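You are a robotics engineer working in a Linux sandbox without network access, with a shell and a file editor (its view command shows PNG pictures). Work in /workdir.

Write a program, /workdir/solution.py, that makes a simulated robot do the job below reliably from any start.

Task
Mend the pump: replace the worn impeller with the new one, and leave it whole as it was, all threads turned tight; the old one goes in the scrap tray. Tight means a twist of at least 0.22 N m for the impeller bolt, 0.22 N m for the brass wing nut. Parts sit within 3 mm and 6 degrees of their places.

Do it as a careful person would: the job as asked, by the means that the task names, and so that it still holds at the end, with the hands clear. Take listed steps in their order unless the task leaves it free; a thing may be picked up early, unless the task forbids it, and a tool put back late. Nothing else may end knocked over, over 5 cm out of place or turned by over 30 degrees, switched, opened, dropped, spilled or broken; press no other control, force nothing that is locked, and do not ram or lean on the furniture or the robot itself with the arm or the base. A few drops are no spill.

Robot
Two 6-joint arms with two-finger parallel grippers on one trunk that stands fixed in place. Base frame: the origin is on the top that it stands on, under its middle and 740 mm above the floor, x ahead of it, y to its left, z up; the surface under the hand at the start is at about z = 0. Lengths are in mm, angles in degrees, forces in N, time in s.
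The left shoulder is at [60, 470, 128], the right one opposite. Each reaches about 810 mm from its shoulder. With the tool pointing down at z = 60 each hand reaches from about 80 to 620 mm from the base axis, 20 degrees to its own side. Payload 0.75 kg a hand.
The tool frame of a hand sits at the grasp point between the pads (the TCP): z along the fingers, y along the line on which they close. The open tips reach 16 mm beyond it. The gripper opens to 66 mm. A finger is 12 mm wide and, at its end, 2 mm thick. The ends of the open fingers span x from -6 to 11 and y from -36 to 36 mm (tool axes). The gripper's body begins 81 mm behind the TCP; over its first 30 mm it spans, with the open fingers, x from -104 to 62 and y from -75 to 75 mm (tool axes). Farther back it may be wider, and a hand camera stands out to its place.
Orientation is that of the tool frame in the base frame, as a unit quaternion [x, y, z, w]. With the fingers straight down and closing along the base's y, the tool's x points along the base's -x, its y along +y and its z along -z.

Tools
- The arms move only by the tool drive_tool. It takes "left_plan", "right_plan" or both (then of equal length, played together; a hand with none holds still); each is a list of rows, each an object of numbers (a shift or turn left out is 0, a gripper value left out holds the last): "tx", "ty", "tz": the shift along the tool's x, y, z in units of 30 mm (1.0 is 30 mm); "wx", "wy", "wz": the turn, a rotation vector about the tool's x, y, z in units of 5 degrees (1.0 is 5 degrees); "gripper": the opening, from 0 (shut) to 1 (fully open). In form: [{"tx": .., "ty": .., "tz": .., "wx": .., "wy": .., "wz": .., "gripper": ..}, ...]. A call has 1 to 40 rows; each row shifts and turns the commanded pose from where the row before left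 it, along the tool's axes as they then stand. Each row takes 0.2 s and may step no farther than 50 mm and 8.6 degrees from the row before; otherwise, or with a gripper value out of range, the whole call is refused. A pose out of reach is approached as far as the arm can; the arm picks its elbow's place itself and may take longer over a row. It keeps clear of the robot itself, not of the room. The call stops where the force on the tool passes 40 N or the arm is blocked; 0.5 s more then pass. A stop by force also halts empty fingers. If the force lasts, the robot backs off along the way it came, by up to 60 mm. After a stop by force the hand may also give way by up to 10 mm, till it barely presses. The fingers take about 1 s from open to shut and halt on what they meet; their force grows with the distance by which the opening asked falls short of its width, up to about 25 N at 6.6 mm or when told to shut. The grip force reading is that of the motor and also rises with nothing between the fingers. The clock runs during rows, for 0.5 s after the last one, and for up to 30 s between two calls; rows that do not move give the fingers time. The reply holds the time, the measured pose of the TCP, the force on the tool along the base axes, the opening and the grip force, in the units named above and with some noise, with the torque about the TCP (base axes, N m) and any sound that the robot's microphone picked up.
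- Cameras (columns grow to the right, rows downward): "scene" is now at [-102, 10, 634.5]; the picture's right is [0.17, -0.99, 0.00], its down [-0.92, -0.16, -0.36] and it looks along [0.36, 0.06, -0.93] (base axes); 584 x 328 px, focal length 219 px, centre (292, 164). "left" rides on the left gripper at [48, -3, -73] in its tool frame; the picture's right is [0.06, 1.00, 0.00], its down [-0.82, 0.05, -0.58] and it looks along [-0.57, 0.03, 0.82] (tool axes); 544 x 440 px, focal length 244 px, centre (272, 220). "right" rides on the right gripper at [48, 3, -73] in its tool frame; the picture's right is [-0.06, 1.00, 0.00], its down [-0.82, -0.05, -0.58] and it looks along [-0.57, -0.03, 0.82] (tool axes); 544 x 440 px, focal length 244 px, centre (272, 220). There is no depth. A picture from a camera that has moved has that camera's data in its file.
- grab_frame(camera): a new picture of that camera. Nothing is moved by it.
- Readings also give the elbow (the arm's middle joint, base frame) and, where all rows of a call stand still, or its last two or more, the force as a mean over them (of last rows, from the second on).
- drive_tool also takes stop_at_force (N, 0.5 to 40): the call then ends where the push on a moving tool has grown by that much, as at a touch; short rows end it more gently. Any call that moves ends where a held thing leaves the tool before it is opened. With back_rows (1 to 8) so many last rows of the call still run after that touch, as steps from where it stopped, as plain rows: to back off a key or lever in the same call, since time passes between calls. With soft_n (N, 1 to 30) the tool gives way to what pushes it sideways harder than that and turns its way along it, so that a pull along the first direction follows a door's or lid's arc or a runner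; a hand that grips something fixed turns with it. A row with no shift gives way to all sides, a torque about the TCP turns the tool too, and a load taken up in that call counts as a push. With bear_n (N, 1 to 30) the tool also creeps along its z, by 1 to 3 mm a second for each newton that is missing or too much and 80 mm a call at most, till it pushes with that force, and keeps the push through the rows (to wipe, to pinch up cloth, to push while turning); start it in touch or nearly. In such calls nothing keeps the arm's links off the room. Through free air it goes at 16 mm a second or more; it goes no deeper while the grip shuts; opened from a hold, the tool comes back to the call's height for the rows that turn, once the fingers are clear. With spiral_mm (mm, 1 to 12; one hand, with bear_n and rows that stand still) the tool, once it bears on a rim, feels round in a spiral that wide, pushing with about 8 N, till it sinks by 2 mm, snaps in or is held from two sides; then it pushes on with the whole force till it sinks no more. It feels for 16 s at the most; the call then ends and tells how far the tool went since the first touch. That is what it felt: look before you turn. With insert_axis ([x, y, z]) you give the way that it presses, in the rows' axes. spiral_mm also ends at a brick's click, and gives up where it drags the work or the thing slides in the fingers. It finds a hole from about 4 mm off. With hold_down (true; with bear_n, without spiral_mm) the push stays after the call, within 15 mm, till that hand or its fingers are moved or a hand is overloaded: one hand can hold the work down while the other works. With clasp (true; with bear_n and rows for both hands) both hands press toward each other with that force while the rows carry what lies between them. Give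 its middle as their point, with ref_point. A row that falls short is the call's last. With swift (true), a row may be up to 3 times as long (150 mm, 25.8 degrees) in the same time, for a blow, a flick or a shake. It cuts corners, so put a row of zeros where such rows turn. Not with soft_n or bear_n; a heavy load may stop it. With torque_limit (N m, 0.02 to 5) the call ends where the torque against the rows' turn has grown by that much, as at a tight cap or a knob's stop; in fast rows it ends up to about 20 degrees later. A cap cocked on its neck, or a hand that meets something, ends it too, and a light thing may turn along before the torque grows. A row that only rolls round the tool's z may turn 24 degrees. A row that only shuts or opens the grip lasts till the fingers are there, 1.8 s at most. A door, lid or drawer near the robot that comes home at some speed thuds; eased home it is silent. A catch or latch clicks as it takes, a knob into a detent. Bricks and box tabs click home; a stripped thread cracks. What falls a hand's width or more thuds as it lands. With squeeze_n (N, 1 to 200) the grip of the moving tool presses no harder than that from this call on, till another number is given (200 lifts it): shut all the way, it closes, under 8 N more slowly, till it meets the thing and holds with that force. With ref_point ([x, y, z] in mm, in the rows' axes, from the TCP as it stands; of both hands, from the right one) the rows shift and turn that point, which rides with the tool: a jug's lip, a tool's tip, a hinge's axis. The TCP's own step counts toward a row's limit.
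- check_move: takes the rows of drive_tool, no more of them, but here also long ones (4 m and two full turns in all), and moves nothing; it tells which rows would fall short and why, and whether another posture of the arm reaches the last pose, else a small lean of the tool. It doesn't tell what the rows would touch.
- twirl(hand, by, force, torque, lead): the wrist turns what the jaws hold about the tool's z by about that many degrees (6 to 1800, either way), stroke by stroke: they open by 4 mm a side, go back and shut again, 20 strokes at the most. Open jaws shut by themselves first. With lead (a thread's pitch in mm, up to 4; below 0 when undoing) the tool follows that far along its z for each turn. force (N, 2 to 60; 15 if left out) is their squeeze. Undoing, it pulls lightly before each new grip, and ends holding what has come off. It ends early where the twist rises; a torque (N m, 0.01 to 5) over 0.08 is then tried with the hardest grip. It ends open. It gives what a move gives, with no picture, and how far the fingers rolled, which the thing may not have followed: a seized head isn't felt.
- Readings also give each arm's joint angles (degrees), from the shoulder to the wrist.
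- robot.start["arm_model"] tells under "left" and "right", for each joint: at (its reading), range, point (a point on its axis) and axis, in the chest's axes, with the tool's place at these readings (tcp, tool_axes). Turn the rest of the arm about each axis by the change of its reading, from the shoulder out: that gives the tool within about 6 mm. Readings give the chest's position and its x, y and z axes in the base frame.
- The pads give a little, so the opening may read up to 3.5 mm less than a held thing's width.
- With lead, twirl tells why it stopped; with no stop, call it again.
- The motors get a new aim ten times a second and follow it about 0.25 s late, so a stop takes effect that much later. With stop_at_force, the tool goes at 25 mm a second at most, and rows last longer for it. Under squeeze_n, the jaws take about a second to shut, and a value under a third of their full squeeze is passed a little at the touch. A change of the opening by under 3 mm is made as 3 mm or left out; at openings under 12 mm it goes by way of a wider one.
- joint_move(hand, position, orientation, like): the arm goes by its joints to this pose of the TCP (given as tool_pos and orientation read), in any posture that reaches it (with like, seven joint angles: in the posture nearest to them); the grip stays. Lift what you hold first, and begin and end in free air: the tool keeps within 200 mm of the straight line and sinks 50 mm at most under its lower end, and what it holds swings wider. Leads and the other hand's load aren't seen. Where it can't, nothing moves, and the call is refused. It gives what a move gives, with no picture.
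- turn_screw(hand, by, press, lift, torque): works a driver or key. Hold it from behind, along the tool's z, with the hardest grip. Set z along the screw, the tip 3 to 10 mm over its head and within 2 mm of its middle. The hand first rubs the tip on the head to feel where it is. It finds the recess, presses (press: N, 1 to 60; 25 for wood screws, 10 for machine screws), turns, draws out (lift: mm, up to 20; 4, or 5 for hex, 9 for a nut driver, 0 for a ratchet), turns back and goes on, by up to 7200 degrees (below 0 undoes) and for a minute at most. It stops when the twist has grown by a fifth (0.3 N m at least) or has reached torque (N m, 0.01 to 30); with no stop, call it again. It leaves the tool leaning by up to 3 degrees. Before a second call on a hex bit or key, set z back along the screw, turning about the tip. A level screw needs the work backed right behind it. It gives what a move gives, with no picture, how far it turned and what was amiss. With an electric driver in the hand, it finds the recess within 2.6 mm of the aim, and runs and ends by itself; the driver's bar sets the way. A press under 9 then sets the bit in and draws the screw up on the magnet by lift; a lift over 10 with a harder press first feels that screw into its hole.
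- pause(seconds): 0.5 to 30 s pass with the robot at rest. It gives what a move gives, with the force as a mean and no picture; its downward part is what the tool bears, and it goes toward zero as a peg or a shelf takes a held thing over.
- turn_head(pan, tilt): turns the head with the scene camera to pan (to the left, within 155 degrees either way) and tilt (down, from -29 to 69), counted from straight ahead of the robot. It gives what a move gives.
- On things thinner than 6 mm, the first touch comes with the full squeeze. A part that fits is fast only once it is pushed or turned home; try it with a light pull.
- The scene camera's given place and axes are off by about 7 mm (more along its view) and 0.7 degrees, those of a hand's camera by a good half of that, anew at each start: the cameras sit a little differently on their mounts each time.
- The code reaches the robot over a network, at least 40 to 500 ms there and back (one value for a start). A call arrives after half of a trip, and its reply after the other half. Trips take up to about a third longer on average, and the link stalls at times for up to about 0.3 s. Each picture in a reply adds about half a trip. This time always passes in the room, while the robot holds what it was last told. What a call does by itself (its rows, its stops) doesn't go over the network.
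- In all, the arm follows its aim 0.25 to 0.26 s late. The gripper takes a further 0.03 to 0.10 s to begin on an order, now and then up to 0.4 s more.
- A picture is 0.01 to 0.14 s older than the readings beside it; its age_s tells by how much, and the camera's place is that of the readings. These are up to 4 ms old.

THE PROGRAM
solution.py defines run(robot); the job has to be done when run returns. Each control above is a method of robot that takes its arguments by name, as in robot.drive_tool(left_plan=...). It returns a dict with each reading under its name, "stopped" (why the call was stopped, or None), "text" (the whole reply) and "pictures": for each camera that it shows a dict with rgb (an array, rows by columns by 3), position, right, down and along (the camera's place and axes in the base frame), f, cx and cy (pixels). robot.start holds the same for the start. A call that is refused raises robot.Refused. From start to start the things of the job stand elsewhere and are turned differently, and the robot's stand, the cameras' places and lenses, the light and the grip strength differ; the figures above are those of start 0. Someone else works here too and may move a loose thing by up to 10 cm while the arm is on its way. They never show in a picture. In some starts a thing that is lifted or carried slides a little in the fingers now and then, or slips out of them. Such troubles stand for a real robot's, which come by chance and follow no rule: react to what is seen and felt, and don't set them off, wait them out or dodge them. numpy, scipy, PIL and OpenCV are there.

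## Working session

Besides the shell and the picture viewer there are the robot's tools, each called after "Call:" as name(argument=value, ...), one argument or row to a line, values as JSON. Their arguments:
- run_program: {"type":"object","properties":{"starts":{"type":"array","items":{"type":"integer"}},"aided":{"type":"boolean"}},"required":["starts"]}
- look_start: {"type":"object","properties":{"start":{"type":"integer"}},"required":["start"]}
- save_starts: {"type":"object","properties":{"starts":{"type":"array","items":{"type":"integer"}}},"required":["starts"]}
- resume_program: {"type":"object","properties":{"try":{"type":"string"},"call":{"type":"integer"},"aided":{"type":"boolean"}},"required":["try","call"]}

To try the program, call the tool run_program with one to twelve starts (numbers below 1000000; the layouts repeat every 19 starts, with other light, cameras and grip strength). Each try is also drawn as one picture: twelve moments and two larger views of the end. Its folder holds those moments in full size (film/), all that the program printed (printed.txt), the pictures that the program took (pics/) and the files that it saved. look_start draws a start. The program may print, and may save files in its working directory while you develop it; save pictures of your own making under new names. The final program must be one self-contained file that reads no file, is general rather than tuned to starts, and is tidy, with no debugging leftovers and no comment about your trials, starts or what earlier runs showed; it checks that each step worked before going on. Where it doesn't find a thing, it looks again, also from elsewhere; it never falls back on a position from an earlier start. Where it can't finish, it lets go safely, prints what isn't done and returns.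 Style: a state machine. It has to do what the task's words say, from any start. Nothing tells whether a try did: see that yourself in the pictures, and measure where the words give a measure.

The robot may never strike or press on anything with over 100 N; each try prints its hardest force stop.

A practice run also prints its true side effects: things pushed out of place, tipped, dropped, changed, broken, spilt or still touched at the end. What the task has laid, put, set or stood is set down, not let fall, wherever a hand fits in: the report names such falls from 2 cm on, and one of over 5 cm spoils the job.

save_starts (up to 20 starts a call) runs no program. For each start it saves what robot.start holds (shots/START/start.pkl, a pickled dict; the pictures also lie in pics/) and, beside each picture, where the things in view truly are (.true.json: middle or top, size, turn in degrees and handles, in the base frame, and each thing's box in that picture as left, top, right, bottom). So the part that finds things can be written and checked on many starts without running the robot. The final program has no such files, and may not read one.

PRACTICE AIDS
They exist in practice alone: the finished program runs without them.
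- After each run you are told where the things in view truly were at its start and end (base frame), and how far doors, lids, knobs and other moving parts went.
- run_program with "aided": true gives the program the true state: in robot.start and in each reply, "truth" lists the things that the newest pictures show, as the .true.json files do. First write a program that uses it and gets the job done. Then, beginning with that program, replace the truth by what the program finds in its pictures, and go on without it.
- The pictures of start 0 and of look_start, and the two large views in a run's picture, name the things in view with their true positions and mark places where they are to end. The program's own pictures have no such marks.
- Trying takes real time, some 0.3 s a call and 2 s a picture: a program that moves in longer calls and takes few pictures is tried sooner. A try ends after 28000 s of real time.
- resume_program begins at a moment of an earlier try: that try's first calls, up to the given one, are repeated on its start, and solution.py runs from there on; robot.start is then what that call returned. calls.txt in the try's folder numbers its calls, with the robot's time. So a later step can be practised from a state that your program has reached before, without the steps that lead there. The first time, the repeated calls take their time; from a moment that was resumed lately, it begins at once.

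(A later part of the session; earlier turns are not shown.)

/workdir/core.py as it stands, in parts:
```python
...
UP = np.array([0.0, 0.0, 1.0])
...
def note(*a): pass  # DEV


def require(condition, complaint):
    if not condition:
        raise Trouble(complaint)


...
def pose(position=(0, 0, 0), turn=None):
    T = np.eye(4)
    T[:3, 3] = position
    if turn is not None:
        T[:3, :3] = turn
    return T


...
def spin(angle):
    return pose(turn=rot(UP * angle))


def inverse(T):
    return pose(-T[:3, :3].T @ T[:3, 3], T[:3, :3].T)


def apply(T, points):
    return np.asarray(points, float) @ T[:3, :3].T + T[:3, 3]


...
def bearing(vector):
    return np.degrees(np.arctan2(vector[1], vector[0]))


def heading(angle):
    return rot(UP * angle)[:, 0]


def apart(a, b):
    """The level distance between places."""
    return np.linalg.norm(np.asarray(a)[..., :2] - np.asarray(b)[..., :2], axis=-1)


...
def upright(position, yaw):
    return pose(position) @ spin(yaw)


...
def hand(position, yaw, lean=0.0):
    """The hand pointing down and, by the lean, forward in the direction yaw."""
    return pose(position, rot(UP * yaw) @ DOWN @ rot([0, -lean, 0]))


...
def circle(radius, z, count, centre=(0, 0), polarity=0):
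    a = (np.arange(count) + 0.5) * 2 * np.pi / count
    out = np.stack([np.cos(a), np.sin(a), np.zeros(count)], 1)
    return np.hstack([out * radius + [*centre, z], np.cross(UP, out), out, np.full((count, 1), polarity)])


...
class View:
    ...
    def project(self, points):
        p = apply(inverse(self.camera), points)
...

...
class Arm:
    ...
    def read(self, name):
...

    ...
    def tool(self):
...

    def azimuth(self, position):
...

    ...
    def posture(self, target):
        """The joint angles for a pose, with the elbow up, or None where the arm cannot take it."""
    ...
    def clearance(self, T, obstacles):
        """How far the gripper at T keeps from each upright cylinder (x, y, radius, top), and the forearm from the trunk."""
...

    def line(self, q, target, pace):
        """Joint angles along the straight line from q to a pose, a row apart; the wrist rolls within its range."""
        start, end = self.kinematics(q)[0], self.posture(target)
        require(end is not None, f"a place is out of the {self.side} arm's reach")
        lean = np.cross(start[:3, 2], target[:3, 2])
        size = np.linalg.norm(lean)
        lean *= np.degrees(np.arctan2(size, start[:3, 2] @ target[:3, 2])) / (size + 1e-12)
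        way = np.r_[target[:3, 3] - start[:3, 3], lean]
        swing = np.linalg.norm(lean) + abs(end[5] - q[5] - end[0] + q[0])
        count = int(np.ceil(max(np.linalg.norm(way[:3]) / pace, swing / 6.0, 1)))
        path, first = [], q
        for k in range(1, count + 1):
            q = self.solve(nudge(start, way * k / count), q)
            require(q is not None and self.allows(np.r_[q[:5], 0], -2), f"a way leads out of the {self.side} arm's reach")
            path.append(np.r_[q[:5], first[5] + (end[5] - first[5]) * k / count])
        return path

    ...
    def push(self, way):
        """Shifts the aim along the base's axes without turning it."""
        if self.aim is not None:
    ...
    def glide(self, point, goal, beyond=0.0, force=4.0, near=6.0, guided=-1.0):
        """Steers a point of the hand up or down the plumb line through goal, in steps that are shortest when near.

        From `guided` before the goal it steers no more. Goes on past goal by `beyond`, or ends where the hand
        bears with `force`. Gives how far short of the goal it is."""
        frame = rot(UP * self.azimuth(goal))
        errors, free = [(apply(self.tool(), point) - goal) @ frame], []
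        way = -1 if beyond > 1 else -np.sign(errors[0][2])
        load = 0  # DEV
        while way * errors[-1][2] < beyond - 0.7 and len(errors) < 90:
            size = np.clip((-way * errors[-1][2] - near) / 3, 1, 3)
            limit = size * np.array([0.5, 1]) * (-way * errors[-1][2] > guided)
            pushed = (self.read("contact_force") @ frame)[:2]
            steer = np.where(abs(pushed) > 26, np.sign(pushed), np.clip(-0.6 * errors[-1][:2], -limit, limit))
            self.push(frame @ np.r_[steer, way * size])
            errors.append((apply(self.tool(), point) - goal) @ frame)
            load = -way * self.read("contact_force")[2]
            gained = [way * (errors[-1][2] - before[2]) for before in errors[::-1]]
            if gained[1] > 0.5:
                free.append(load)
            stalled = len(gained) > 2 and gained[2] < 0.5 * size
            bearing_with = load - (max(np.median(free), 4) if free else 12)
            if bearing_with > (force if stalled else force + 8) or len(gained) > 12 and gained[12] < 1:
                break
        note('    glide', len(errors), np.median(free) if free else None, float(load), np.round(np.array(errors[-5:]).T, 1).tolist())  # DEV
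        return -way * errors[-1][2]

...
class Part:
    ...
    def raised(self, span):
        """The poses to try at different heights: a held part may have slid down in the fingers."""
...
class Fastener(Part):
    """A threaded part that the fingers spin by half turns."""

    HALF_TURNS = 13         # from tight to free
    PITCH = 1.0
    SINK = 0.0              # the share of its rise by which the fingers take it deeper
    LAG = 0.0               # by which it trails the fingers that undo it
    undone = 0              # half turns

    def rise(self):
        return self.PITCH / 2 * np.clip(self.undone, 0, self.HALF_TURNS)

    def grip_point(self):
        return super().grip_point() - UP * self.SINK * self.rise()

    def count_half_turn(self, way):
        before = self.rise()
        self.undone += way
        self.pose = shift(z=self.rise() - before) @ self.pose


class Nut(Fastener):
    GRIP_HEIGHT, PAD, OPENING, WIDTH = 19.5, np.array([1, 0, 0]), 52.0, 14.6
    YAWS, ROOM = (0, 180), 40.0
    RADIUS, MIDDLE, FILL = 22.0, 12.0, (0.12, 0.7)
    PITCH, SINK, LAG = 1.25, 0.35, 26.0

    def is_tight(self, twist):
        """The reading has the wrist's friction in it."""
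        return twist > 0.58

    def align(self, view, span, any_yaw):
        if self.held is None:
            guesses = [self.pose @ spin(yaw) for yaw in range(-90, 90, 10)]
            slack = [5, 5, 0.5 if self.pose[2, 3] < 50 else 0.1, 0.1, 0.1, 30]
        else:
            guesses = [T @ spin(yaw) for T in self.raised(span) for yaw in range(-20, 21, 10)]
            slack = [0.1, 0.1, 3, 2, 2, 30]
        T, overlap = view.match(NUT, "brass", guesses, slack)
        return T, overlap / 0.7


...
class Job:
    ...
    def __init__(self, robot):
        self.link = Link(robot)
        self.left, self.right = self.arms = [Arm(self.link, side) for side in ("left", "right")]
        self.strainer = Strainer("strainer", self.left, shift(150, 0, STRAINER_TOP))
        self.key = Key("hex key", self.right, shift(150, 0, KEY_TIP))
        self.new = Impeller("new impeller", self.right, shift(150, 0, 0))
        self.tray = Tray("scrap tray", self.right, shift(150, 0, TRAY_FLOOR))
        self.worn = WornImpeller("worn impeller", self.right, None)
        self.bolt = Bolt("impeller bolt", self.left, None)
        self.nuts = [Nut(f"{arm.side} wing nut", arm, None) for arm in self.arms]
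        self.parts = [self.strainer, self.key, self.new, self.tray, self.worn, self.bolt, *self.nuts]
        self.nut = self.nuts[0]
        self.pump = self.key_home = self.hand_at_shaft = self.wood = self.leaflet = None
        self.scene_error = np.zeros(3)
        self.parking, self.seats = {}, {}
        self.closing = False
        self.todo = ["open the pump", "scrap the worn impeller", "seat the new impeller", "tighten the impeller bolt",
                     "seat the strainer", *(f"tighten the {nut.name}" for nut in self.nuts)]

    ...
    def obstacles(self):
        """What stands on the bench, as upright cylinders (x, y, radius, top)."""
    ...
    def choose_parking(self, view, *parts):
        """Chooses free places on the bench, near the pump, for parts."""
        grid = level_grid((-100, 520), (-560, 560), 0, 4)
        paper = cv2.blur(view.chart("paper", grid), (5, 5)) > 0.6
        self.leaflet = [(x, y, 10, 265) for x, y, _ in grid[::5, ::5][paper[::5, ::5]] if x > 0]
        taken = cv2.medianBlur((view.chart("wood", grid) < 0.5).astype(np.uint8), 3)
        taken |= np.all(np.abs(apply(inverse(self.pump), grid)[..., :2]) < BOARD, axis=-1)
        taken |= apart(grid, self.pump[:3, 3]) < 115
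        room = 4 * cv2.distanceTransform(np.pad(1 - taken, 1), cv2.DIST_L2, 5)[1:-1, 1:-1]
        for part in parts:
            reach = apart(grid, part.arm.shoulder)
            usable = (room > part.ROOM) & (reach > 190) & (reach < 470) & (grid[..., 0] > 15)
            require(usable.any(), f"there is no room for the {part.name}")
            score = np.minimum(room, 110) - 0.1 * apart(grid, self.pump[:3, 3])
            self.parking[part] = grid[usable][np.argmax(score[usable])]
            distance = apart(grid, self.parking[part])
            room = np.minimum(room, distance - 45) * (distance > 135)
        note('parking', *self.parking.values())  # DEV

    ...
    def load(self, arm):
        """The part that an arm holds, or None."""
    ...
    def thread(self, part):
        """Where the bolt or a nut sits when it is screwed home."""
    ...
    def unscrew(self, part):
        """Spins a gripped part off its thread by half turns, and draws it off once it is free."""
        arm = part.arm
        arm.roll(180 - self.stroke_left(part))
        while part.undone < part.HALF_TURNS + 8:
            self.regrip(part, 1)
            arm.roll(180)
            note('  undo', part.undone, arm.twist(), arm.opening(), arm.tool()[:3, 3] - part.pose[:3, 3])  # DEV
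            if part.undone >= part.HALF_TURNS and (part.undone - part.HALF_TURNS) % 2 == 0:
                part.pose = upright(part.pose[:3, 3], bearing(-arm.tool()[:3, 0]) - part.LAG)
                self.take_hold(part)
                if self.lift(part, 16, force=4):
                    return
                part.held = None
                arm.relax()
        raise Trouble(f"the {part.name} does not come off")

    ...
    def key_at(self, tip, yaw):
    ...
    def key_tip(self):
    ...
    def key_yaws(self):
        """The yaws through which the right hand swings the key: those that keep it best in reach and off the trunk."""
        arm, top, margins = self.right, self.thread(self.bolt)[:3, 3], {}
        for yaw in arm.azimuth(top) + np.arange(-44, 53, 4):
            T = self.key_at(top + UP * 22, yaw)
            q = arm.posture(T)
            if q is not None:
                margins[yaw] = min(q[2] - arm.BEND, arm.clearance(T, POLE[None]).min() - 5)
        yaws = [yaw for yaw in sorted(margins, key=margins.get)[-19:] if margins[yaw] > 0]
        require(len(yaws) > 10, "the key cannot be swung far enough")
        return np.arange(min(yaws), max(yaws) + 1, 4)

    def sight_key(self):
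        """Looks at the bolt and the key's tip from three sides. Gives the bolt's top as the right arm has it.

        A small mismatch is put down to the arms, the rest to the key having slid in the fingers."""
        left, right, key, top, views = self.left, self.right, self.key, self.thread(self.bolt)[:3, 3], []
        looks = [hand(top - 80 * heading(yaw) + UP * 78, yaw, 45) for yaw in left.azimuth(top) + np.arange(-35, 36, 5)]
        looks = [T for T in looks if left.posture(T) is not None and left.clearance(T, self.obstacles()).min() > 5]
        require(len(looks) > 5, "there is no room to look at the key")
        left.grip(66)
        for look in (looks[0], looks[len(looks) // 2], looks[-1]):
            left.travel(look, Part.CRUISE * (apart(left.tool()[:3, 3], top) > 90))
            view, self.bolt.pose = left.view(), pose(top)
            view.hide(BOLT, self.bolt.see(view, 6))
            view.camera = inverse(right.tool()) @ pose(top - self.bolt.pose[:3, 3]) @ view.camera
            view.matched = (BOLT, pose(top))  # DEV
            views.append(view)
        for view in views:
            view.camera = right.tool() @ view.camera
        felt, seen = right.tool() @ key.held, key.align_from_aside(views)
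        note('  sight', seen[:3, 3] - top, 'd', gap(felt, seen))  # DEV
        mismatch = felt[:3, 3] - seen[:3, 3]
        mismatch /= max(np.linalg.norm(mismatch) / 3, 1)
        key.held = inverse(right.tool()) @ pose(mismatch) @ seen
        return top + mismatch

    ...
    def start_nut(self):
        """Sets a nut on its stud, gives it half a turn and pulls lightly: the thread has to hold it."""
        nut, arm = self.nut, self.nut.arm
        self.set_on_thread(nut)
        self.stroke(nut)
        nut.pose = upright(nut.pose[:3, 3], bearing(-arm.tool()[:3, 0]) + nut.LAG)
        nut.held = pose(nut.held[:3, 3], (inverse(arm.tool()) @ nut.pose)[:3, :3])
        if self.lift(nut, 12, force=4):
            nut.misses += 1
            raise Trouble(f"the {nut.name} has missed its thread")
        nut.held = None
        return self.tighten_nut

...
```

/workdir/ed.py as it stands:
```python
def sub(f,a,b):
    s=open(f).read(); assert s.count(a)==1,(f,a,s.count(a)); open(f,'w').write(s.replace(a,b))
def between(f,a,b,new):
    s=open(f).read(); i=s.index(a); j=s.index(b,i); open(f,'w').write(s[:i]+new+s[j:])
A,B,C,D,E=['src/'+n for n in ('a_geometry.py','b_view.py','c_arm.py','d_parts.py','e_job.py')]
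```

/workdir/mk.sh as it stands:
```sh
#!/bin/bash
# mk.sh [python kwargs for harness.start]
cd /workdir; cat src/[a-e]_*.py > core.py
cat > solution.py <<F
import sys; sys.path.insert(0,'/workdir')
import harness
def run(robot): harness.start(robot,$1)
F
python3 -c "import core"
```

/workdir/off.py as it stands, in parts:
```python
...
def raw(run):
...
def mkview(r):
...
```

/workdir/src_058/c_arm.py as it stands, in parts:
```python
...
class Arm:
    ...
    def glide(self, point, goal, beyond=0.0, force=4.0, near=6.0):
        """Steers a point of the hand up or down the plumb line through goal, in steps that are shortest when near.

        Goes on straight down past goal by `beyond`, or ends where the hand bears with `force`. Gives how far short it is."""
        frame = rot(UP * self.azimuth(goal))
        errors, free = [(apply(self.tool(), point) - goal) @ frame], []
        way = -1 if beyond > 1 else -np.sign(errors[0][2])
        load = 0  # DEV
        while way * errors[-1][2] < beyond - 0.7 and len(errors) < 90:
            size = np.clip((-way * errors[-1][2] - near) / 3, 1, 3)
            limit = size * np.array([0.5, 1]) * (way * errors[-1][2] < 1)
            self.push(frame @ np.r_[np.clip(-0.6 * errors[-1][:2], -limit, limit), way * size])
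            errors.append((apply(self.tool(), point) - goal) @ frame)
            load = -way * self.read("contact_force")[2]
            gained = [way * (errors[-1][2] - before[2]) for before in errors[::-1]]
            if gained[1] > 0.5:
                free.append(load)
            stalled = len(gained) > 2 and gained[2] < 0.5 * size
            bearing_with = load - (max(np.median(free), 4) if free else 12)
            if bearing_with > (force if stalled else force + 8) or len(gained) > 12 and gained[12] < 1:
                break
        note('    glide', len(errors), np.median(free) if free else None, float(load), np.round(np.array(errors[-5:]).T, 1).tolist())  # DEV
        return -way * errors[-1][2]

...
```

View /workdir/v/a.png

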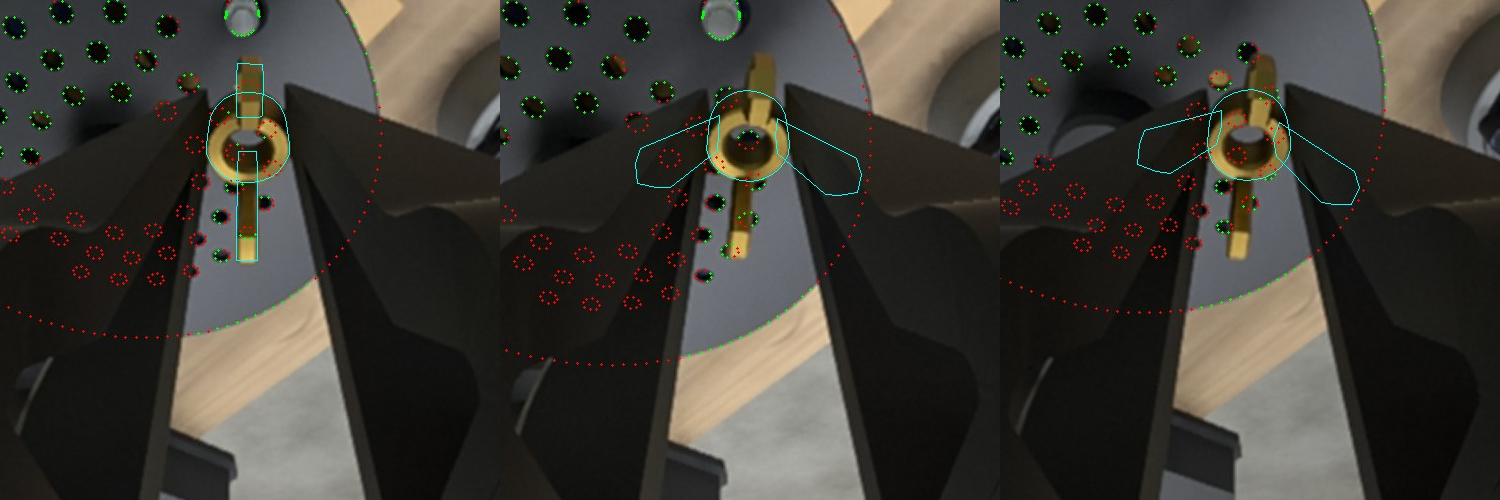

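```bash
cd /workdir && awk '/^== loosen_bolt/{p=1} /^== return_key/{exit} p' runs/062_start62/log.txt | sed -E 's/ +/ /g; s/; the comm.*//' | grep -vE "see impeller bolt|best|swing|TROUBLE.*force" | cut -c1-135 | head -64
```

```text
== loosen_bolt call 359 t 478.3
 shaft 0.95 0.92
 see hex key [ 265.29 -184.99 89.48] 0 2.8 d [ 4.02 1.77 -6.65] 1.2
 glide 4 6.6 7.1 [[0.6, 1.4, 1.2, 0.5], [0.8, 0.9, 0.9, 1.0], [4.8, 3.8, 1.7, -1.3]]
 shaft 0.89 0.64
 sight [ 6.91 -3.94 21.79] d [ 0.91 1.82 -2.08 -0.05 0.01 0. ]
 glide 13 10.7 11.9 [[1.9, 1.2, 1.3, 1.5, 1.0], [2.6, 2.9, 3.0, 3.3, 3.6], [4.7, 3.2, 2.8, 1.7, 0.0]]
 shaft 0.88 0.64
 sight [-7.25 0.53 13.33] d [ 0.77 1.65 -2.19 -0.28 -0.05 -0. ]
 glide 21 12.2 4.0 [[0.5, -0.5, -0.5, -0.6, -0.3], [1.0, -1.5, -2.3, -2.5, -1.6], [6.9, 4.0, 2.6, 0.9, 0.6]]
 glide 10 15.1 20.2 [[-2.1, -2.3, -3.3, -2.3, -3.6], [-1.7, -3.4, -3.4, -4.1, -3.9], [-6.5, -5.5, -4.3, -1.7, -0.6]]
 glide 16 3.8 6.4 [[3.5, 4.3, 4.4, 4.8, 4.2], [3.5, 6.0, 8.8, 12.7, 13.2], [8.9, 7.4, 5.2, 2.3, -0.6]]
 glide 9 19.15 24.5 [[-1.2, -1.4, -2.5, -4.9, -4.3], [1.4, 0.3, -0.8, -3.1, -3.8], [-13.4, -9.8, -4.8, -0.8, 1.1]]
 glide 13 None -6.3 [[-1.9, -1.3, -1.1, -0.1, 0.3], [-4.4, -4.3, -4.1, -4.3, -4.0], [14.9, 15.1, 14.8, 15.1, 15.2]]
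 glide 2 1.1 1.1 [[0.3, 3.0], [-4.0, -1.1], [2.7, 0.5]]
 glide 6 5.7 7.0 [[3.5, 4.5, 5.1, 5.3, 4.4], [3.1, 4.7, 8.3, 10.5, 12.1], [10.8, 9.6, 6.4, 4.4, 0.4]]
 glide 8 14.5 25.3 [[1.4, -0.6, -1.0, -4.4, -5.4], [5.0, 2.1, 0.3, -1.3, -2.8], [-9.3, -9.4, -5.5, -3.1, 0.9]]
 glide 26 6.9 12.1 [[3.9, 3.9, 3.8, 4.0, 4.2], [11.1, 11.0, 11.0, 11.0, 11.1], [-5.1, -5.1, -5.2, -5.1, -5.3]]
TROUBLE Trouble('the key has missed the socket')
== loosen_bolt call 497 t 617.1
 glide 6 8.6 8.6 [[1.8, 1.3, 1.0, 0.2, -0.1], [0.2, 0.1, 0.0, -0.2, 0.0], [-7.3, -5.9, -3.2, -1.1, 3.4]]
 shaft 0.82 0.92
 see hex key [ 252.16 -191.16 78.92] 0 1.6 d [-0.05 -0.55 -0.17] 1.2
 glide 3 6.2 6.8 [[0.1, 0.8, 0.7], [0.4, 0.4, 1.1], [5.7, 4.2, 0.1]]
 shaft 0.88 0.58
 sight [ 6.16 -2.93 22.37] d [ 0.97 1.73 -2.12 -0.14 0.07 0. ]
 glide 12 10.3 10.7 [[1.4, 0.7, 0.2, 0.6, 0.6], [2.2, 2.9, 3.7, 3.8, 3.6], [5.1, 3.7, 2.5, 2.1, 0.5]]
 shaft 0.85 0.75
 sight [-5.11 0.42 16.39] d [ 0.8 1.39 -2.04 -0.22 -0.11 -0. ]
 glide 18 13.05 5.6 [[0.8, 0.8, 0.4, 0.4, -1.5], [1.9, 2.2, 2.1, 2.3, 9.5], [10.0, 9.2, 7.5, 5.8, 0.4]]
 glide 12 16.9 22.3 [[-2.0, -2.8, -3.9, -5.3, -6.6], [-2.7, -2.8, -2.6, -2.6, -2.3], [-5.5, -4.5, -3.1, -1.9, -0.4]]
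 glide 13 0.7 0.7 [[-4.1, -3.8, -3.0, -1.5, -0.2], [-1.6, -1.4, -1.1, -0.7, 0.4], [13.6, 13.6, 13.6, 13.8, 13.1]]
 glide 14 5.7 11.4 [[1.8, 2.2, 2.5, 2.7, 2.7], [10.6, 10.7, 10.8, 10.7, 10.7], [-5.3, -5.3, -5.3, -5.3, -5.3]]
TROUBLE Trouble('the key has missed the socket')
== loosen_bolt call 592 t 729.4
 glide 5 8.05 8.9 [[0.0, 2.0, 0.8, 0.5, 1.2], [0.0, -0.1, -0.5, -0.5, -0.7], [-12.0, -8.3, -6.6, -3.6, 2.8]]
 shaft 0.82 0.83
 see hex key [ 252.03 -190.92 79.26] -1 1.7 d [-0.45 -0.04 0.17] 1.2
 glide 5 6.8 7.0 [[-1.1, -0.5, 1.0, 0.4, 0.6], [0.6, 0.6, 0.6, 0.9, 1.1], [6.9, 6.9, 6.6, 1.1, -1.0]]
 shaft 0.91 0.94
 sight [ 7.9 -1.67 13.94] d [ 1.11 3.26 -8.73 0.27 0.05 0. ]
 STOP stopped in row 1 (right hand): the force on the tool passed its limit at 40 N (the readings are from after the stop) (hand on the
== loosen_bolt call 615 t 772.4
 glide 4 10.3 11.7 [[0.0, -0.1, -0.6, 0.3], [0.0, 1.0, 0.5, 0.5], [-12.0, -9.0, -4.8, 2.6]]
 shaft 0.91 1.0
 see hex key [ 259.78 -186.02 91.47] -1 0.5 d [-1.55 -0.21 -0.31] 1.2
 glide 5 7.05 6.7 [[-1.6, -1.2, 0.4, 0.7, 0.3], [-0.4, -0.2, 0.4, 0.3, 0.3], [5.4, 5.2, 5.4, 2.8, -0.1]]
 shaft 0.89 0.61
 sight [ 6.74 -3.39 22.04] d [ 1.28 2.09 -2.48 -0.17 -0.19 0. ]
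 glide 13 9.95 9.8 [[1.4, 1.3, 1.4, 1.3, 1.2], [2.5, 2.6, 2.8, 2.8, 3.3], [3.6, 3.5, 2.3, 2.2, -0.7]]
 shaft 0.86 0.67
 sight [-1.84 1.8 15.16] d [ 0.34 2.07 -3.03 -0.01 0.23 -0. ]
 glide 7 8.0 6.8 [[1.8, 1.0, 0.9, 0.3, -0.0], [2.3, 2.4, 2.3, 2.5, 2.4], [11.6, 6.3, 4.7, 2.1, 0.1]]
 glide 5 8.9 9.3 [[-0.0, -1.4, -1.1, -0.3, 0.1], [2.4, 2.4, 0.6, -0.7, -0.6], [-12.4, -12.6, -9.9, -2.9, 1.7]]
 glide 13 6.15 7.0 [[0.2, 0.2, 1.1, 0.9, 0.4], [0.8, 0.9, 0.9, 1.1, 0.5], [5.9, 5.7, 5.5, 2.5, 0.3]]
 glide 13 None 15.3 [[0.6, 0.6, 0.1, 0.0, 0.1], [-0.0, -0.1, -0.4, -0.4, -0.4], [2.5, 2.5, 2.5, 2.4, 2.4]]
TROUBLE Trouble('the key has missed the socket')
== loosen_bolt call 694 t 873.8
 glide 6 8.3 8.3 [[1.3, 1.3, 0.1, 0.4, 0.9], [2.0, 2.4, 1.8, 0.7, 0.5], [-9.8, -7.1, -5.8, -1.4, 3.0]]
 shaft 0.57 0.67
 see hex key [ 247.32 -186.94 81.01] -1 4.9 d [-8.35 0.47 -3.31] 1.21
 glide 4 6.8 6.9 [[0.6, 0.5, 1.2, 0.7], [2.1, 2.1, 1.3, 0.5], [4.6, 4.3, 2.2, -1.2]]
 shaft 0.81 0.58
 sight [10.2 2.33 19.93] d [ 6.07 6.7 -1.74 1.96 -2.98 0. ]
```

```bash
cd /workdir && cat > t89.py <<'EOF'
import pickle,glob,numpy as np,core
from core import *
for r in ('062_start62','062_start57','062_start70','062_start73'):
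    f=sorted(glob.glob(f'runs/{r}/cp*_loosen_bolt.pkl'))[0]; j,_=pickle.load(open(f,'rb'))
    a=j.right; l=j.left; top=j.thread(j.bolt)[:3,3]; az=a.azimuth(top); ys=j.key_yaws()
    print(r,round(az),np.round(ys[[0,-1]]-az), j.key.held[:3,3].round())
    for d in (-36,-28,-20,36,52):
        o=[]
        for e in range(-35,36,10):
            yaw=l.azimuth(top)+e; T=hand(top-80*heading(yaw)+UP*78,yaw,45); R=j.key_at(top,az+d)
            A,B=apply(T,a.BODY[:,:3]),apply(R,a.BODY[:,:3]); G=np.linalg.norm(A[:,None]-B[None],axis=2)-a.BODY[:,3][:,None]-a.BODY[:,3][None]
            o.append((round(G.min()),*map(int,np.unravel_index(G.argmin(),G.shape))) if l.posture(T) is not None and l.clearance(T,j.obstacles()).min()>5 else None)
        print('  ',d,o)
    if r.endswith('57'): break
EOF
python3 t89.py; awk '$1>=366 && $1<=420' runs/062_start62/trace.txt | awk '{print $1,$2,$3,"a",$5,$6,$7,"p",$9,$10,$11,"F",$13,$14,$15}' | awk 'NR%3==0 || $3>1' | head -24; ls runs/062_start62/film | tr '\n' ' '; ls runs/062_start62/v | awk '$1>"0359" && $1<"0400"' | tr '\n' ' '
```

```text
062_start62 75 [-36.  36.] [53. -2. 91.]
   -36 [(64, 10, 10), (61, 8, 7), (57, 8, 7), (53, 8, 7), (48, 10, 4), (35, 10, 4), (24, 10, 4), (13, 10, 4)]
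   -28 [(64, 10, 10), (64, 10, 10), (60, 8, 7), (56, 8, 7), (52, 8, 7), (45, 10, 4), (33, 10, 4), (21, 10, 4)]
   -20 [(64, 10, 10), (64, 10, 10), (64, 10, 10), (59, 8, 7), (55, 8, 7), (51, 8, 7), (43, 10, 4), (31, 10, 4)]
   36 [(60, 10, 10), (61, 10, 10), (61, 10, 10), (62, 10, 10), (63, 10, 10), (63, 10, 10), (64, 10, 10), (64, 10, 10)]
   52 [(56, 7, 8), (59, 10, 10), (60, 10, 10), (61, 10, 10), (62, 10, 10), (62, 10, 10), (63, 10, 10), (63, 10, 10)]
062_start57 82 [-20.  48.] [53. -1. 91.]
   -36 [(61, 10, 10), (61, 10, 10), (61, 10, 10), (57, 8, 7), (53, 8, 7), (50, 8, 7), (39, 10, 4), (27, 10, 4)]
   -28 [(61, 10, 10), (61, 10, 10), (61, 10, 10), (61, 10, 10), (57, 8, 7), (52, 8, 7), (49, 8, 7), (37, 10, 4)]
   -20 [(61, 10, 10), (61, 10, 10), (61, 10, 10), (61, 10, 10), (60, 8, 7), (56, 8, 7), (52, 8, 7), (47, 10, 4)]
   36 [(57, 7, 8), (61, 10, 10), (61, 10, 10), (61, 10, 10), (61, 10, 10), (61, 10, 10), (61, 10, 10), (61, 10, 10)]
   52 [(51, 7, 8), (55, 7, 8), (59, 7, 8), (61, 10, 10), (61, 10, 10), (61, 10, 10), (61, 10, 10), (61, 10, 10)]
367 l 2 a 0.0 0.0 0.0 p 221.8 445.6 321.9 F -0.8 0.2 -0.6
368 l 32 a -180.9 -232.7 -20.6 p 213.0 127.2 214.2 F 1.1 0.1 6.1
370 l 17 a -41.8 -5.0 -5.0 p 171.1 132.1 203.2 F 4.8 -9.8 5.5
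372 l 17 a -15.2 -39.1 8.2 p 138.7 111.6 209.4 F 1.6 25.3 -6.1
374 r 1 a -7.3 -3.8 17.8 p 196.3 41.6 270.0 F 5.9 11.1 7.0
377 r 1 a -1.7 1.0 -3.0 p 195.1 42.2 270.1 F 7.0 2.0 8.2
380 r 1 a -0.0 -1.3 -2.9 p 193.2 42.4 267.9 F 7.1 3.3 10.5
383 r 1 a 1.3 -1.1 -1.6 p 191.3 40.7 263.7 F 5.6 5.9 12.2
386 r 1 a 0.8 -0.7 -1.0 p 190.9 40.5 260.5 F 3.8 7.0 11.9
387 l 2 a 0.0 0.0 0.0 p 134.8 108.4 208.4 F -2.1 11.1 -4.1
388 l 30 a 71.2 -38.6 8.2 p 215.8 120.2 216.7 F -8.7 6.9 -4.8
390 l 17 a -49.1 -0.2 -14.7 p 169.8 132.2 203.3 F 5.9 -9.9 4.3
392 l 17 a -16.3 -38.1 5.1 p 136.5 108.8 206.7 F 1.6 13.3 -4.8
395 r 1 a -0.0 -1.1 -2.1 p 192.4 41.5 268.2 F -1.1 -10.0 0.0
398 r 1 a 0.0 0.9 -2.3 p 194.1 43.8 268.1 F 0.0 -8.3 6.2
401 r 1 a -0.2 -0.7 -1.4 p 193.8 44.6 264.3 F 2.1 1.2 12.2
404 r 1 a 0.6 -0.7 -1.0 p 193.3 44.1 262.1 F 0.4 0.2 8.0
407 r 1 a 0.8 -0.7 -1.0 p 192.9 43.2 259.4 F -0.3 4.0 13.3
410 r 1 a 0.7 -0.3 -1.0 p 193.5 42.6 256.2 F -1.3 4.2 12.6
413 r 1 a -0.9 0.5 -1.0 p 197.0 40.9 250.2 F 1.0 3.7 7.4
416 r 1 a -0.2 0.5 3.0 p 194.4 41.6 250.4 F -2.4 -17.5 -9.4
419 r 1 a -0.4 0.7 3.0 p 195.7 42.2 255.4 F -2.2 -23.6 -13.9
00_0s.png 01_50s.png 02_114s.png 03_186s.png 04_302s.png 05_571s.png 06_711s.png 07_984s.png 08_1209s.png 09_1452s.png 10_1980s.png 11_2118s.png 0361.jpg 0369.jpg 0371.jpg 0373.jpg 0389.jpg 0391.jpg 0393.jpg 
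```

```bash
cd /workdir && cat > e10.py <<'EOF'
from ed import *
sub(C,"""            pushed = (self.read("contact_force") @ frame)[:2]
            steer = np.where(abs(pushed) > 26, np.sign(pushed), np.clip(-0.6 * errors[-1][:2], -limit, limit))
            self.push(frame @ np.r_[steer, way * size])
""","""            self.push(frame @ np.r_[np.clip(-0.6 * errors[-1][:2], -limit, limit), way * size])
""")
sub(C,"""    def line(self, q, target, pace):""","""    def between_hands(self, *poses):
        \"\"\"How far two grippers at these poses keep from each other.\"\"\"
        one, other = (apply(T, self.BODY[:, :3]) for T in poses)
        return np.min(np.linalg.norm(one[:, None] - other, axis=2) - self.BODY[:, 3:] - self.BODY[:, 3])

    def line(self, q, target, pace):""")
sub(E,"np.arange(-44, 53, 4):","np.arange(-28, 53, 4):")
between(E,"        looks = [hand(top - 80 * heading(yaw)","        require(len(looks) > 5","""        lowest, obstacles = pose(top - self.key_tip()) @ right.tool(), self.obstacles()
        looks = [hand(top - 80 * heading(yaw) + UP * 78, yaw, 45) for yaw in left.azimuth(top) + np.arange(-40, 36, 5)]
        looks = [T for T in looks if left.posture(T) is not None and left.clearance(T, obstacles).min() > 5
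                 and left.between_hands(T, lowest) > 40]
""")
sub(D,"""            guesses = [T @ spin(yaw) for T in self.raised(span) for yaw in range(-20, 21, 10)]
""","""            yaws = bearing(self.arm.tool()[:3, 0]) + np.arange(-30, 31, 10)
            guesses = [upright(T[:3, 3], yaw) for T in self.raised(span) for yaw in yaws]
""")
sub(D,"""    LAG = 0.0               # by which it trails the fingers that undo it
""","")
sub(D,"PITCH, SINK, LAG = 1.25, 0.35, 26.0","PITCH, SINK = 1.25, 0.35")
sub(E,"""                part.pose = upright(part.pose[:3, 3], bearing(-arm.tool()[:3, 0]) - part.LAG)
""","""                part.pose = upright(part.pose[:3, 3], bearing(arm.tool()[:3, 0]))
""")
sub(E,"""        nut, arm = self.nut, self.nut.arm
""","""        nut = self.nut
""")
sub(E,"""        nut.pose = upright(nut.pose[:3, 3], bearing(-arm.tool()[:3, 0]) + nut.LAG)
        nut.held = pose(nut.held[:3, 3], (inverse(arm.tool()) @ nut.pose)[:3, :3])
""","")
sub(E,"(grid[..., 0] > 15)","(grid[..., 0] > 2 * part.ROOM - 60)")
sub(E,"        note('parking',","        note('parking',") 
sub(E,"            distance = apart(grid, self.parking[part])\n","            self.rooms = getattr(self, 'rooms', []) + [room[usable][np.argmax(score[usable])]]  # DEV\n            distance = apart(grid, self.parking[part])\n")
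EOF
python3 e10.py && ./mk.sh "" && cat off.py | head -30 && cat > t90.py <<'EOF'
import pickle,glob,numpy as np,core,sys
from core import *
from off import *
seen={}
for d in sorted(glob.glob('runs/05[458]_*')+glob.glob('runs/062_*'),reverse=True):
    r=d[5:]; k=int(r.split('start')[1])%19
    f=sorted(glob.glob(f'{d}/cp*_undo_nut.pkl'))
    if not f or len(seen.get(k,[]))>=2: continue
    j,_=pickle.load(open(f[0],'rb')); n=int(f[0].split('cp')[1][:4]); R=raw(r); m=max(c for c in R if c<=n)
    v=mkview(R[m]); v=v[0] if isinstance(v,tuple) else v
    j.rooms=[]
    try:
        j.choose_parking(v,j.strainer,*j.nuts); s=' '.join(f"({p[0]:.0f},{p[1]:.0f} r{q:.0f} s{apart(p,x.arm.shoulder):.0f})" for (x,p),q in zip([(x,j.parking[x]) for x in (j.strainer,*j.nuts)],j.rooms))
    except Trouble as t: s=str(t)
    seen.setdefault(k,[]).append(s)
for k in sorted(seen): print(k,' | '.join(seen[k]))
EOF
OMP_NUM_THREADS=1 python3 t90.py
```

```text
import pickle,numpy as np
from core import *
np.set_printoptions(precision=1,suppress=True,linewidth=200)
class Fake:
    def __init__(s,n): s.start=pickle.load(open(f'/workdir/shots/{n}/start.pkl','rb'))
def arms(n=14):
    l=Link(Fake(n)); return Arm(l,'left'),Arm(l,'right')
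import glob,cv2
def raw(run):
    out={}
    for f in sorted(glob.glob(f'/workdir/runs/{run}*/v/raw*.pkl')): out.update(pickle.load(open(f,'rb')))
    return out
def mkview(r):
    rgb=cv2.imdecode(r[0],1); v=View(dict(rgb=rgb,f=r[2],cx=r[3][0],cy=r[3][1]),r[1],r[4]); v.clear=np.unpackbits(r[5])[:v.clear.size].reshape(v.clear.shape).astype(np.float32); v.truth=r[6]; return v
0 (236,352 r110 s212) (24,280 r90 s193) (208,-292 r110 s231) | (232,344 r111 s213) (24,280 r91 s193) (212,-288 r111 s237)
1 (236,352 r112 s212) (24,280 r90 s193) (216,-288 r112 s240) | (232,352 r111 s209) (24,280 r90 s193) (220,-288 r110 s242)
2 (152,268 r110 s222) (280,356 r110 s248) (308,-360 r112 s271) | (152,268 r110 s222) (284,352 r111 s253) (308,-352 r111 s274)
3 (144,264 r110 s223) (296,296 r110 s293) (308,-360 r112 s271) | (220,268 r110 s258) (64,244 r113 s226) (312,-348 r112 s280)
4 (140,268 r110 s217) (256,368 r107 s221) (100,-144 r98 s329) | (144,268 r110 s219) (256,372 r105 s219) (100,-144 r99 s328)
5 (176,272 r110 s230) (44,212 r99 s259) (292,-340 r111 s266) | (148,268 r110 s220) (32,188 r95 s283) (292,-356 r113 s258)
6 (236,268 r110 s268) (80,248 r111 s223) (348,-348 r112 s313) | (156,268 r110 s224) (296,336 r111 s272) (344,-352 r112 s307)
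8 (172,316 r87 s190) (24,280 r90 s193) (272,-288 r112 s279) | (160,308 r82 s190) (24,280 r89 s193) (272,-284 r112 s282)
9 (144,268 r110 s219) (276,352 r111 s246) (40,-248 r112 s223) | (156,272 r110 s220) (28,204 r100 s268) (44,-252 r111 s219)
10 (156,268 r110 s224) (268,376 r111 s228) (336,-356 r112 s299)
11 (152,268 r110 s222) (28,192 r96 s280) (240,-348 r110 s217) | (160,268 r110 s226) (36,200 r96 s271) (248,-340 r112 s229)
12 (152,272 r110 s218) (24,204 r100 s268) (288,-348 r112 s258) | (152,272 r110 s218) (28,204 r96 s268) (288,-348 r111 s259)
13 (232,336 r110 s218) (40,268 r106 s203) (360,-300 r111 s345) | (232,328 r110 s223) (40,268 r104 s203) (356,-296 r112 s343)
15 (240,220 r110 s308) (80,204 r110 s267) (272,-424 r111 s217) | (152,220 r110 s266) (292,288 r111 s295) (276,-408 r113 s224)
16 (156,220 r110 s268) (32,152 r96 s319) (416,-172 r103 s464) | (152,220 r110 s266) (28,152 r96 s320) (416,-172 r104 s464)
17 (140,268 r110 s217) (272,352 r111 s243) (24,-232 r101 s241) | (144,268 r110 s219) (272,356 r110 s241) (28,-240 r102 s232)
```

```bash
cd /workdir && for s in 57 58 59 65 66 70; do awk -v s=$s '$2=="l"{if($27>m){m=$27;l=$1" p "$9" "$10" "$11" F "$13" "$14" "$15" q "$24" "$25" "$27" "$29" "$30}} END{print s,l}' runs/062_start$s/trace.txt; done; python3 - <<'EOF'
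import pickle,glob,numpy as np
from core import *
np.set_printoptions(precision=1,suppress=True)
j,_=pickle.load(open(glob.glob('runs/062_start65/cp0324*')[0],'rb')); a=j.left
print(a.limits.tolist(), a.shoulder, a.bias)
for p in ((16,284,80),(16,284,52),(172,316,52),(160,308,52),(152,268,52)): print(p,a.posture(hand(p,-90)))
EOF
python3 - <<'EOF'
import cv2,numpy as np,sys
sys.path.insert(0,'/workdir')
from off import *
R=raw('062_start65'); m=max(c for c in R if c<=24); v=mkview(R[m]); im=v.rgb.copy(); im=cv2.resize(im,None,fx=4,fy=4,interpolation=cv2.INTER_CUBIC)
for c,r,z,col in (((16,284),82,45,(255,0,0)),((172,316),82,0,(0,255,0)),((60,470),110,0,(0,0,255))):
    cv2.polylines(im,[(v.project(circle(r,z,40,c)[:,:3])*4).astype(np.int32)],True,col,1)
cv2.imwrite('/workdir/v/a.png',im[250:1200,200:1200,::-1])
EOF
```

```text
57 161 p 17.2 276.6 18.3 F 0.9 -1.8 13.8 q 106.0 -14.6 150.6 42.1 -4.4
58 168 p 13.3 275.2 19.7 F -1.9 -1.9 15.0 q 104.6 -15.2 150.8 41.2 -5.8
59 308 p 155.3 270.1 50.0 F 1.1 -2.0 14.2 q 65.6 -14.6 142.4 51.5 -24.0
65 139 p 176.9 304.8 20.3 F 0.2 -0.1 4.9 q 56.0 -15.6 151.0 40.3 -2.1
66 315 p 148.6 273.9 48.7 F 0.4 2.3 17.6 q 67.7 -13.6 141.8 54.3 -21.3
70 138 p 41.1 266.5 19.2 F 1.0 0.2 5.2 q 98.7 -12.5 148.4 43.8 5.8
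[[-175.0, 175.0], [-104.0, 70.0], [2.0, 178.0], [-175.0, 175.0], [-105.0, 126.0], [-175.0, 175.0]] [ 60.1 469.9 127.9] [-0.9 -0.1 -0.   0.6  3.5 -2.7]
(16, 284, 80) [103.3 -24.7 143.7   0.   61.   13.3]
(16, 284, 52) [103.3 -20.8 147.1   0.   53.7  13.3]
(172, 316, 52) [ 54.  -20.9 147.2  -0.   53.8 -36. ]
(160, 308, 52) [ 58.3 -20.9 147.2  -0.   53.8 -31.7]
(152, 268, 52) [ 65.5 -14.4 141.6  -0.   52.8 -24.5]
```

View /workdir/v/a.png

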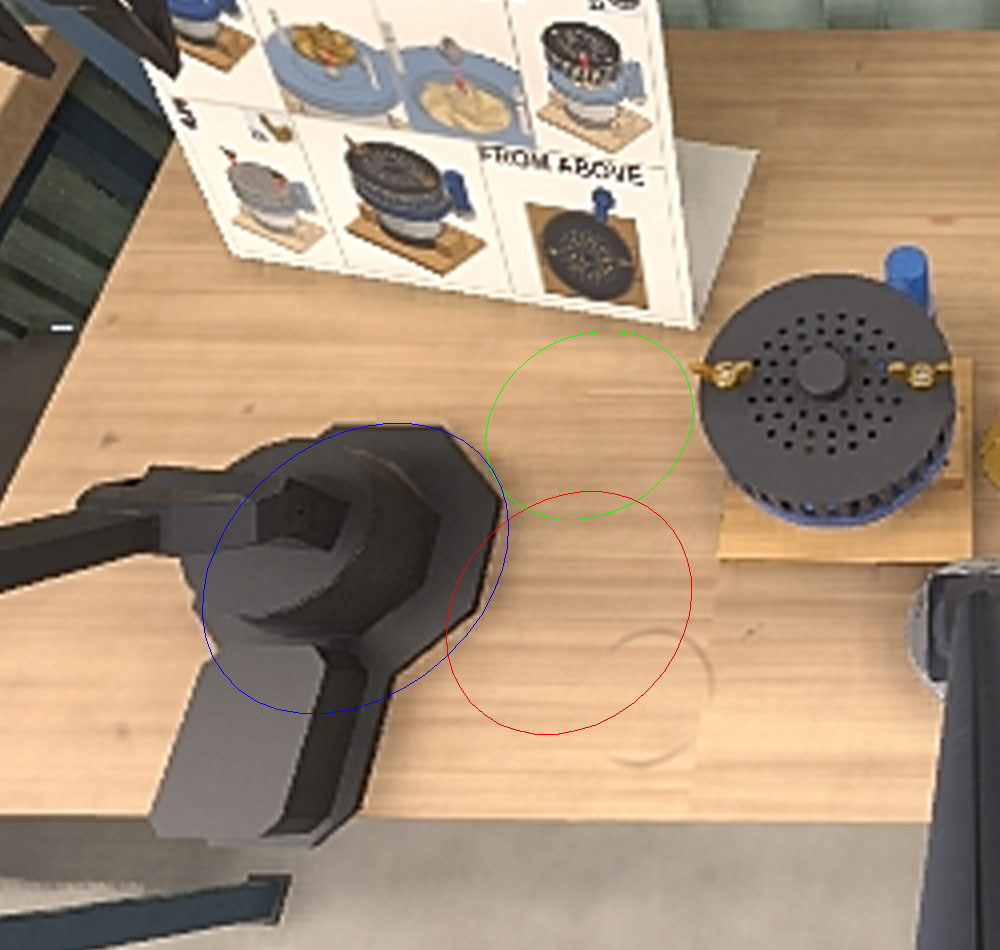

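```bash
cd /workdir && cat > e11.py <<'EOF'
from ed import *
sub(E,"(grid[..., 0] > 2 * part.ROOM - 60)","(grid[..., 0] > -10)")
sub(E,"""        taken |= apart(grid, self.pump[:3, 3]) < 115
""","""        taken |= apart(grid, self.pump[:3, 3]) < 115
        for arm in self.arms:
            taken |= np.hypot(np.maximum(grid[..., 0] - arm.shoulder[0], 0), grid[..., 1] - arm.shoulder[1]) < 120
""")
EOF
python3 e11.py && ./mk.sh "" && OMP_NUM_THREADS=1 python3 t90.py | cut -d'|' -f1,2 | awk '{print}' | cut -c1-150
```

```text
0 (256,348 r110 s231) (-8,260 r90 s221) (208,-292 r110 s231) | (248,340 r109 s229) (-8,260 r92 s221) (212,-288 r111 s237)
1 (248,344 r104 s226) (-4,264 r88 s216) (216,-288 r112 s240) | (248,344 r104 s226) (-8,260 r90 s221) (220,-288 r110 s242)
2 (188,272 r112 s236) (36,228 r110 s243) (308,-360 r112 s271) | (228,268 r110 s263) (52,240 r110 s230) (308,-352 r111 s274)
3 (212,268 r110 s253) (52,236 r110 s234) (308,-360 r112 s271) | (220,268 r110 s258) (52,236 r110 s234) (312,-348 r112 s280)
4 (220,272 r110 s255) (48,240 r110 s230) (100,-144 r98 s329) | (216,272 r110 s252) (44,236 r111 s235) (100,-144 r99 s328)
5 (224,272 r110 s257) (56,240 r112 s230) (292,-340 r111 s266) | (232,272 r110 s262) (48,232 r110 s238) (292,-356 r113 s258)
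6 (236,268 r110 s268) (60,240 r110 s230) (348,-348 r112 s313) | (208,272 r110 s247) (48,232 r111 s238) (344,-352 r112 s307)
8 (-8,260 r90 s221) (188,316 r81 s200) (272,-288 r112 s279) | (-4,264 r88 s216) (164,304 r76 s196) (272,-284 r112 s282)
9 (216,272 r110 s252) (44,240 r112 s231) (40,-244 r108 s227) | (192,276 r112 s234) (40,232 r110 s239) (40,-244 r107 s227)
10 (196,272 r112 s240) (44,228 r110 s243) (336,-356 r112 s299)
11 (56,240 r110 s230) (188,296 r95 s216) (264,-356 r112 s234) | (60,240 r110 s230) (188,292 r92 s220) (252,-340 r111 s232)
12 (224,272 r110 s257) (36,232 r110 s239) (288,-348 r112 s258) | (224,272 r110 s257) (40,236 r111 s235) (288,-348 r111 s259)
13 (256,348 r110 s231) (32,248 r100 s224) (360,-300 r111 s345) | (252,340 r112 s232) (36,252 r97 s219) (356,-296 r112 s343)
15 (240,220 r110 s308) (80,204 r110 s267) (284,-424 r110 s228) | (152,220 r110 s266) (292,288 r111 s295) (280,-408 r110 s228)
16 (156,220 r110 s268) (32,152 r96 s319) (416,-172 r103 s464) | (152,220 r110 s266) (28,152 r96 s320) (416,-172 r104 s464)
17 (208,272 r110 s247) (36,236 r111 s235) (24,-232 r101 s241) | (204,272 r110 s245) (32,232 r110 s240) (28,-240 r102 s232)
```

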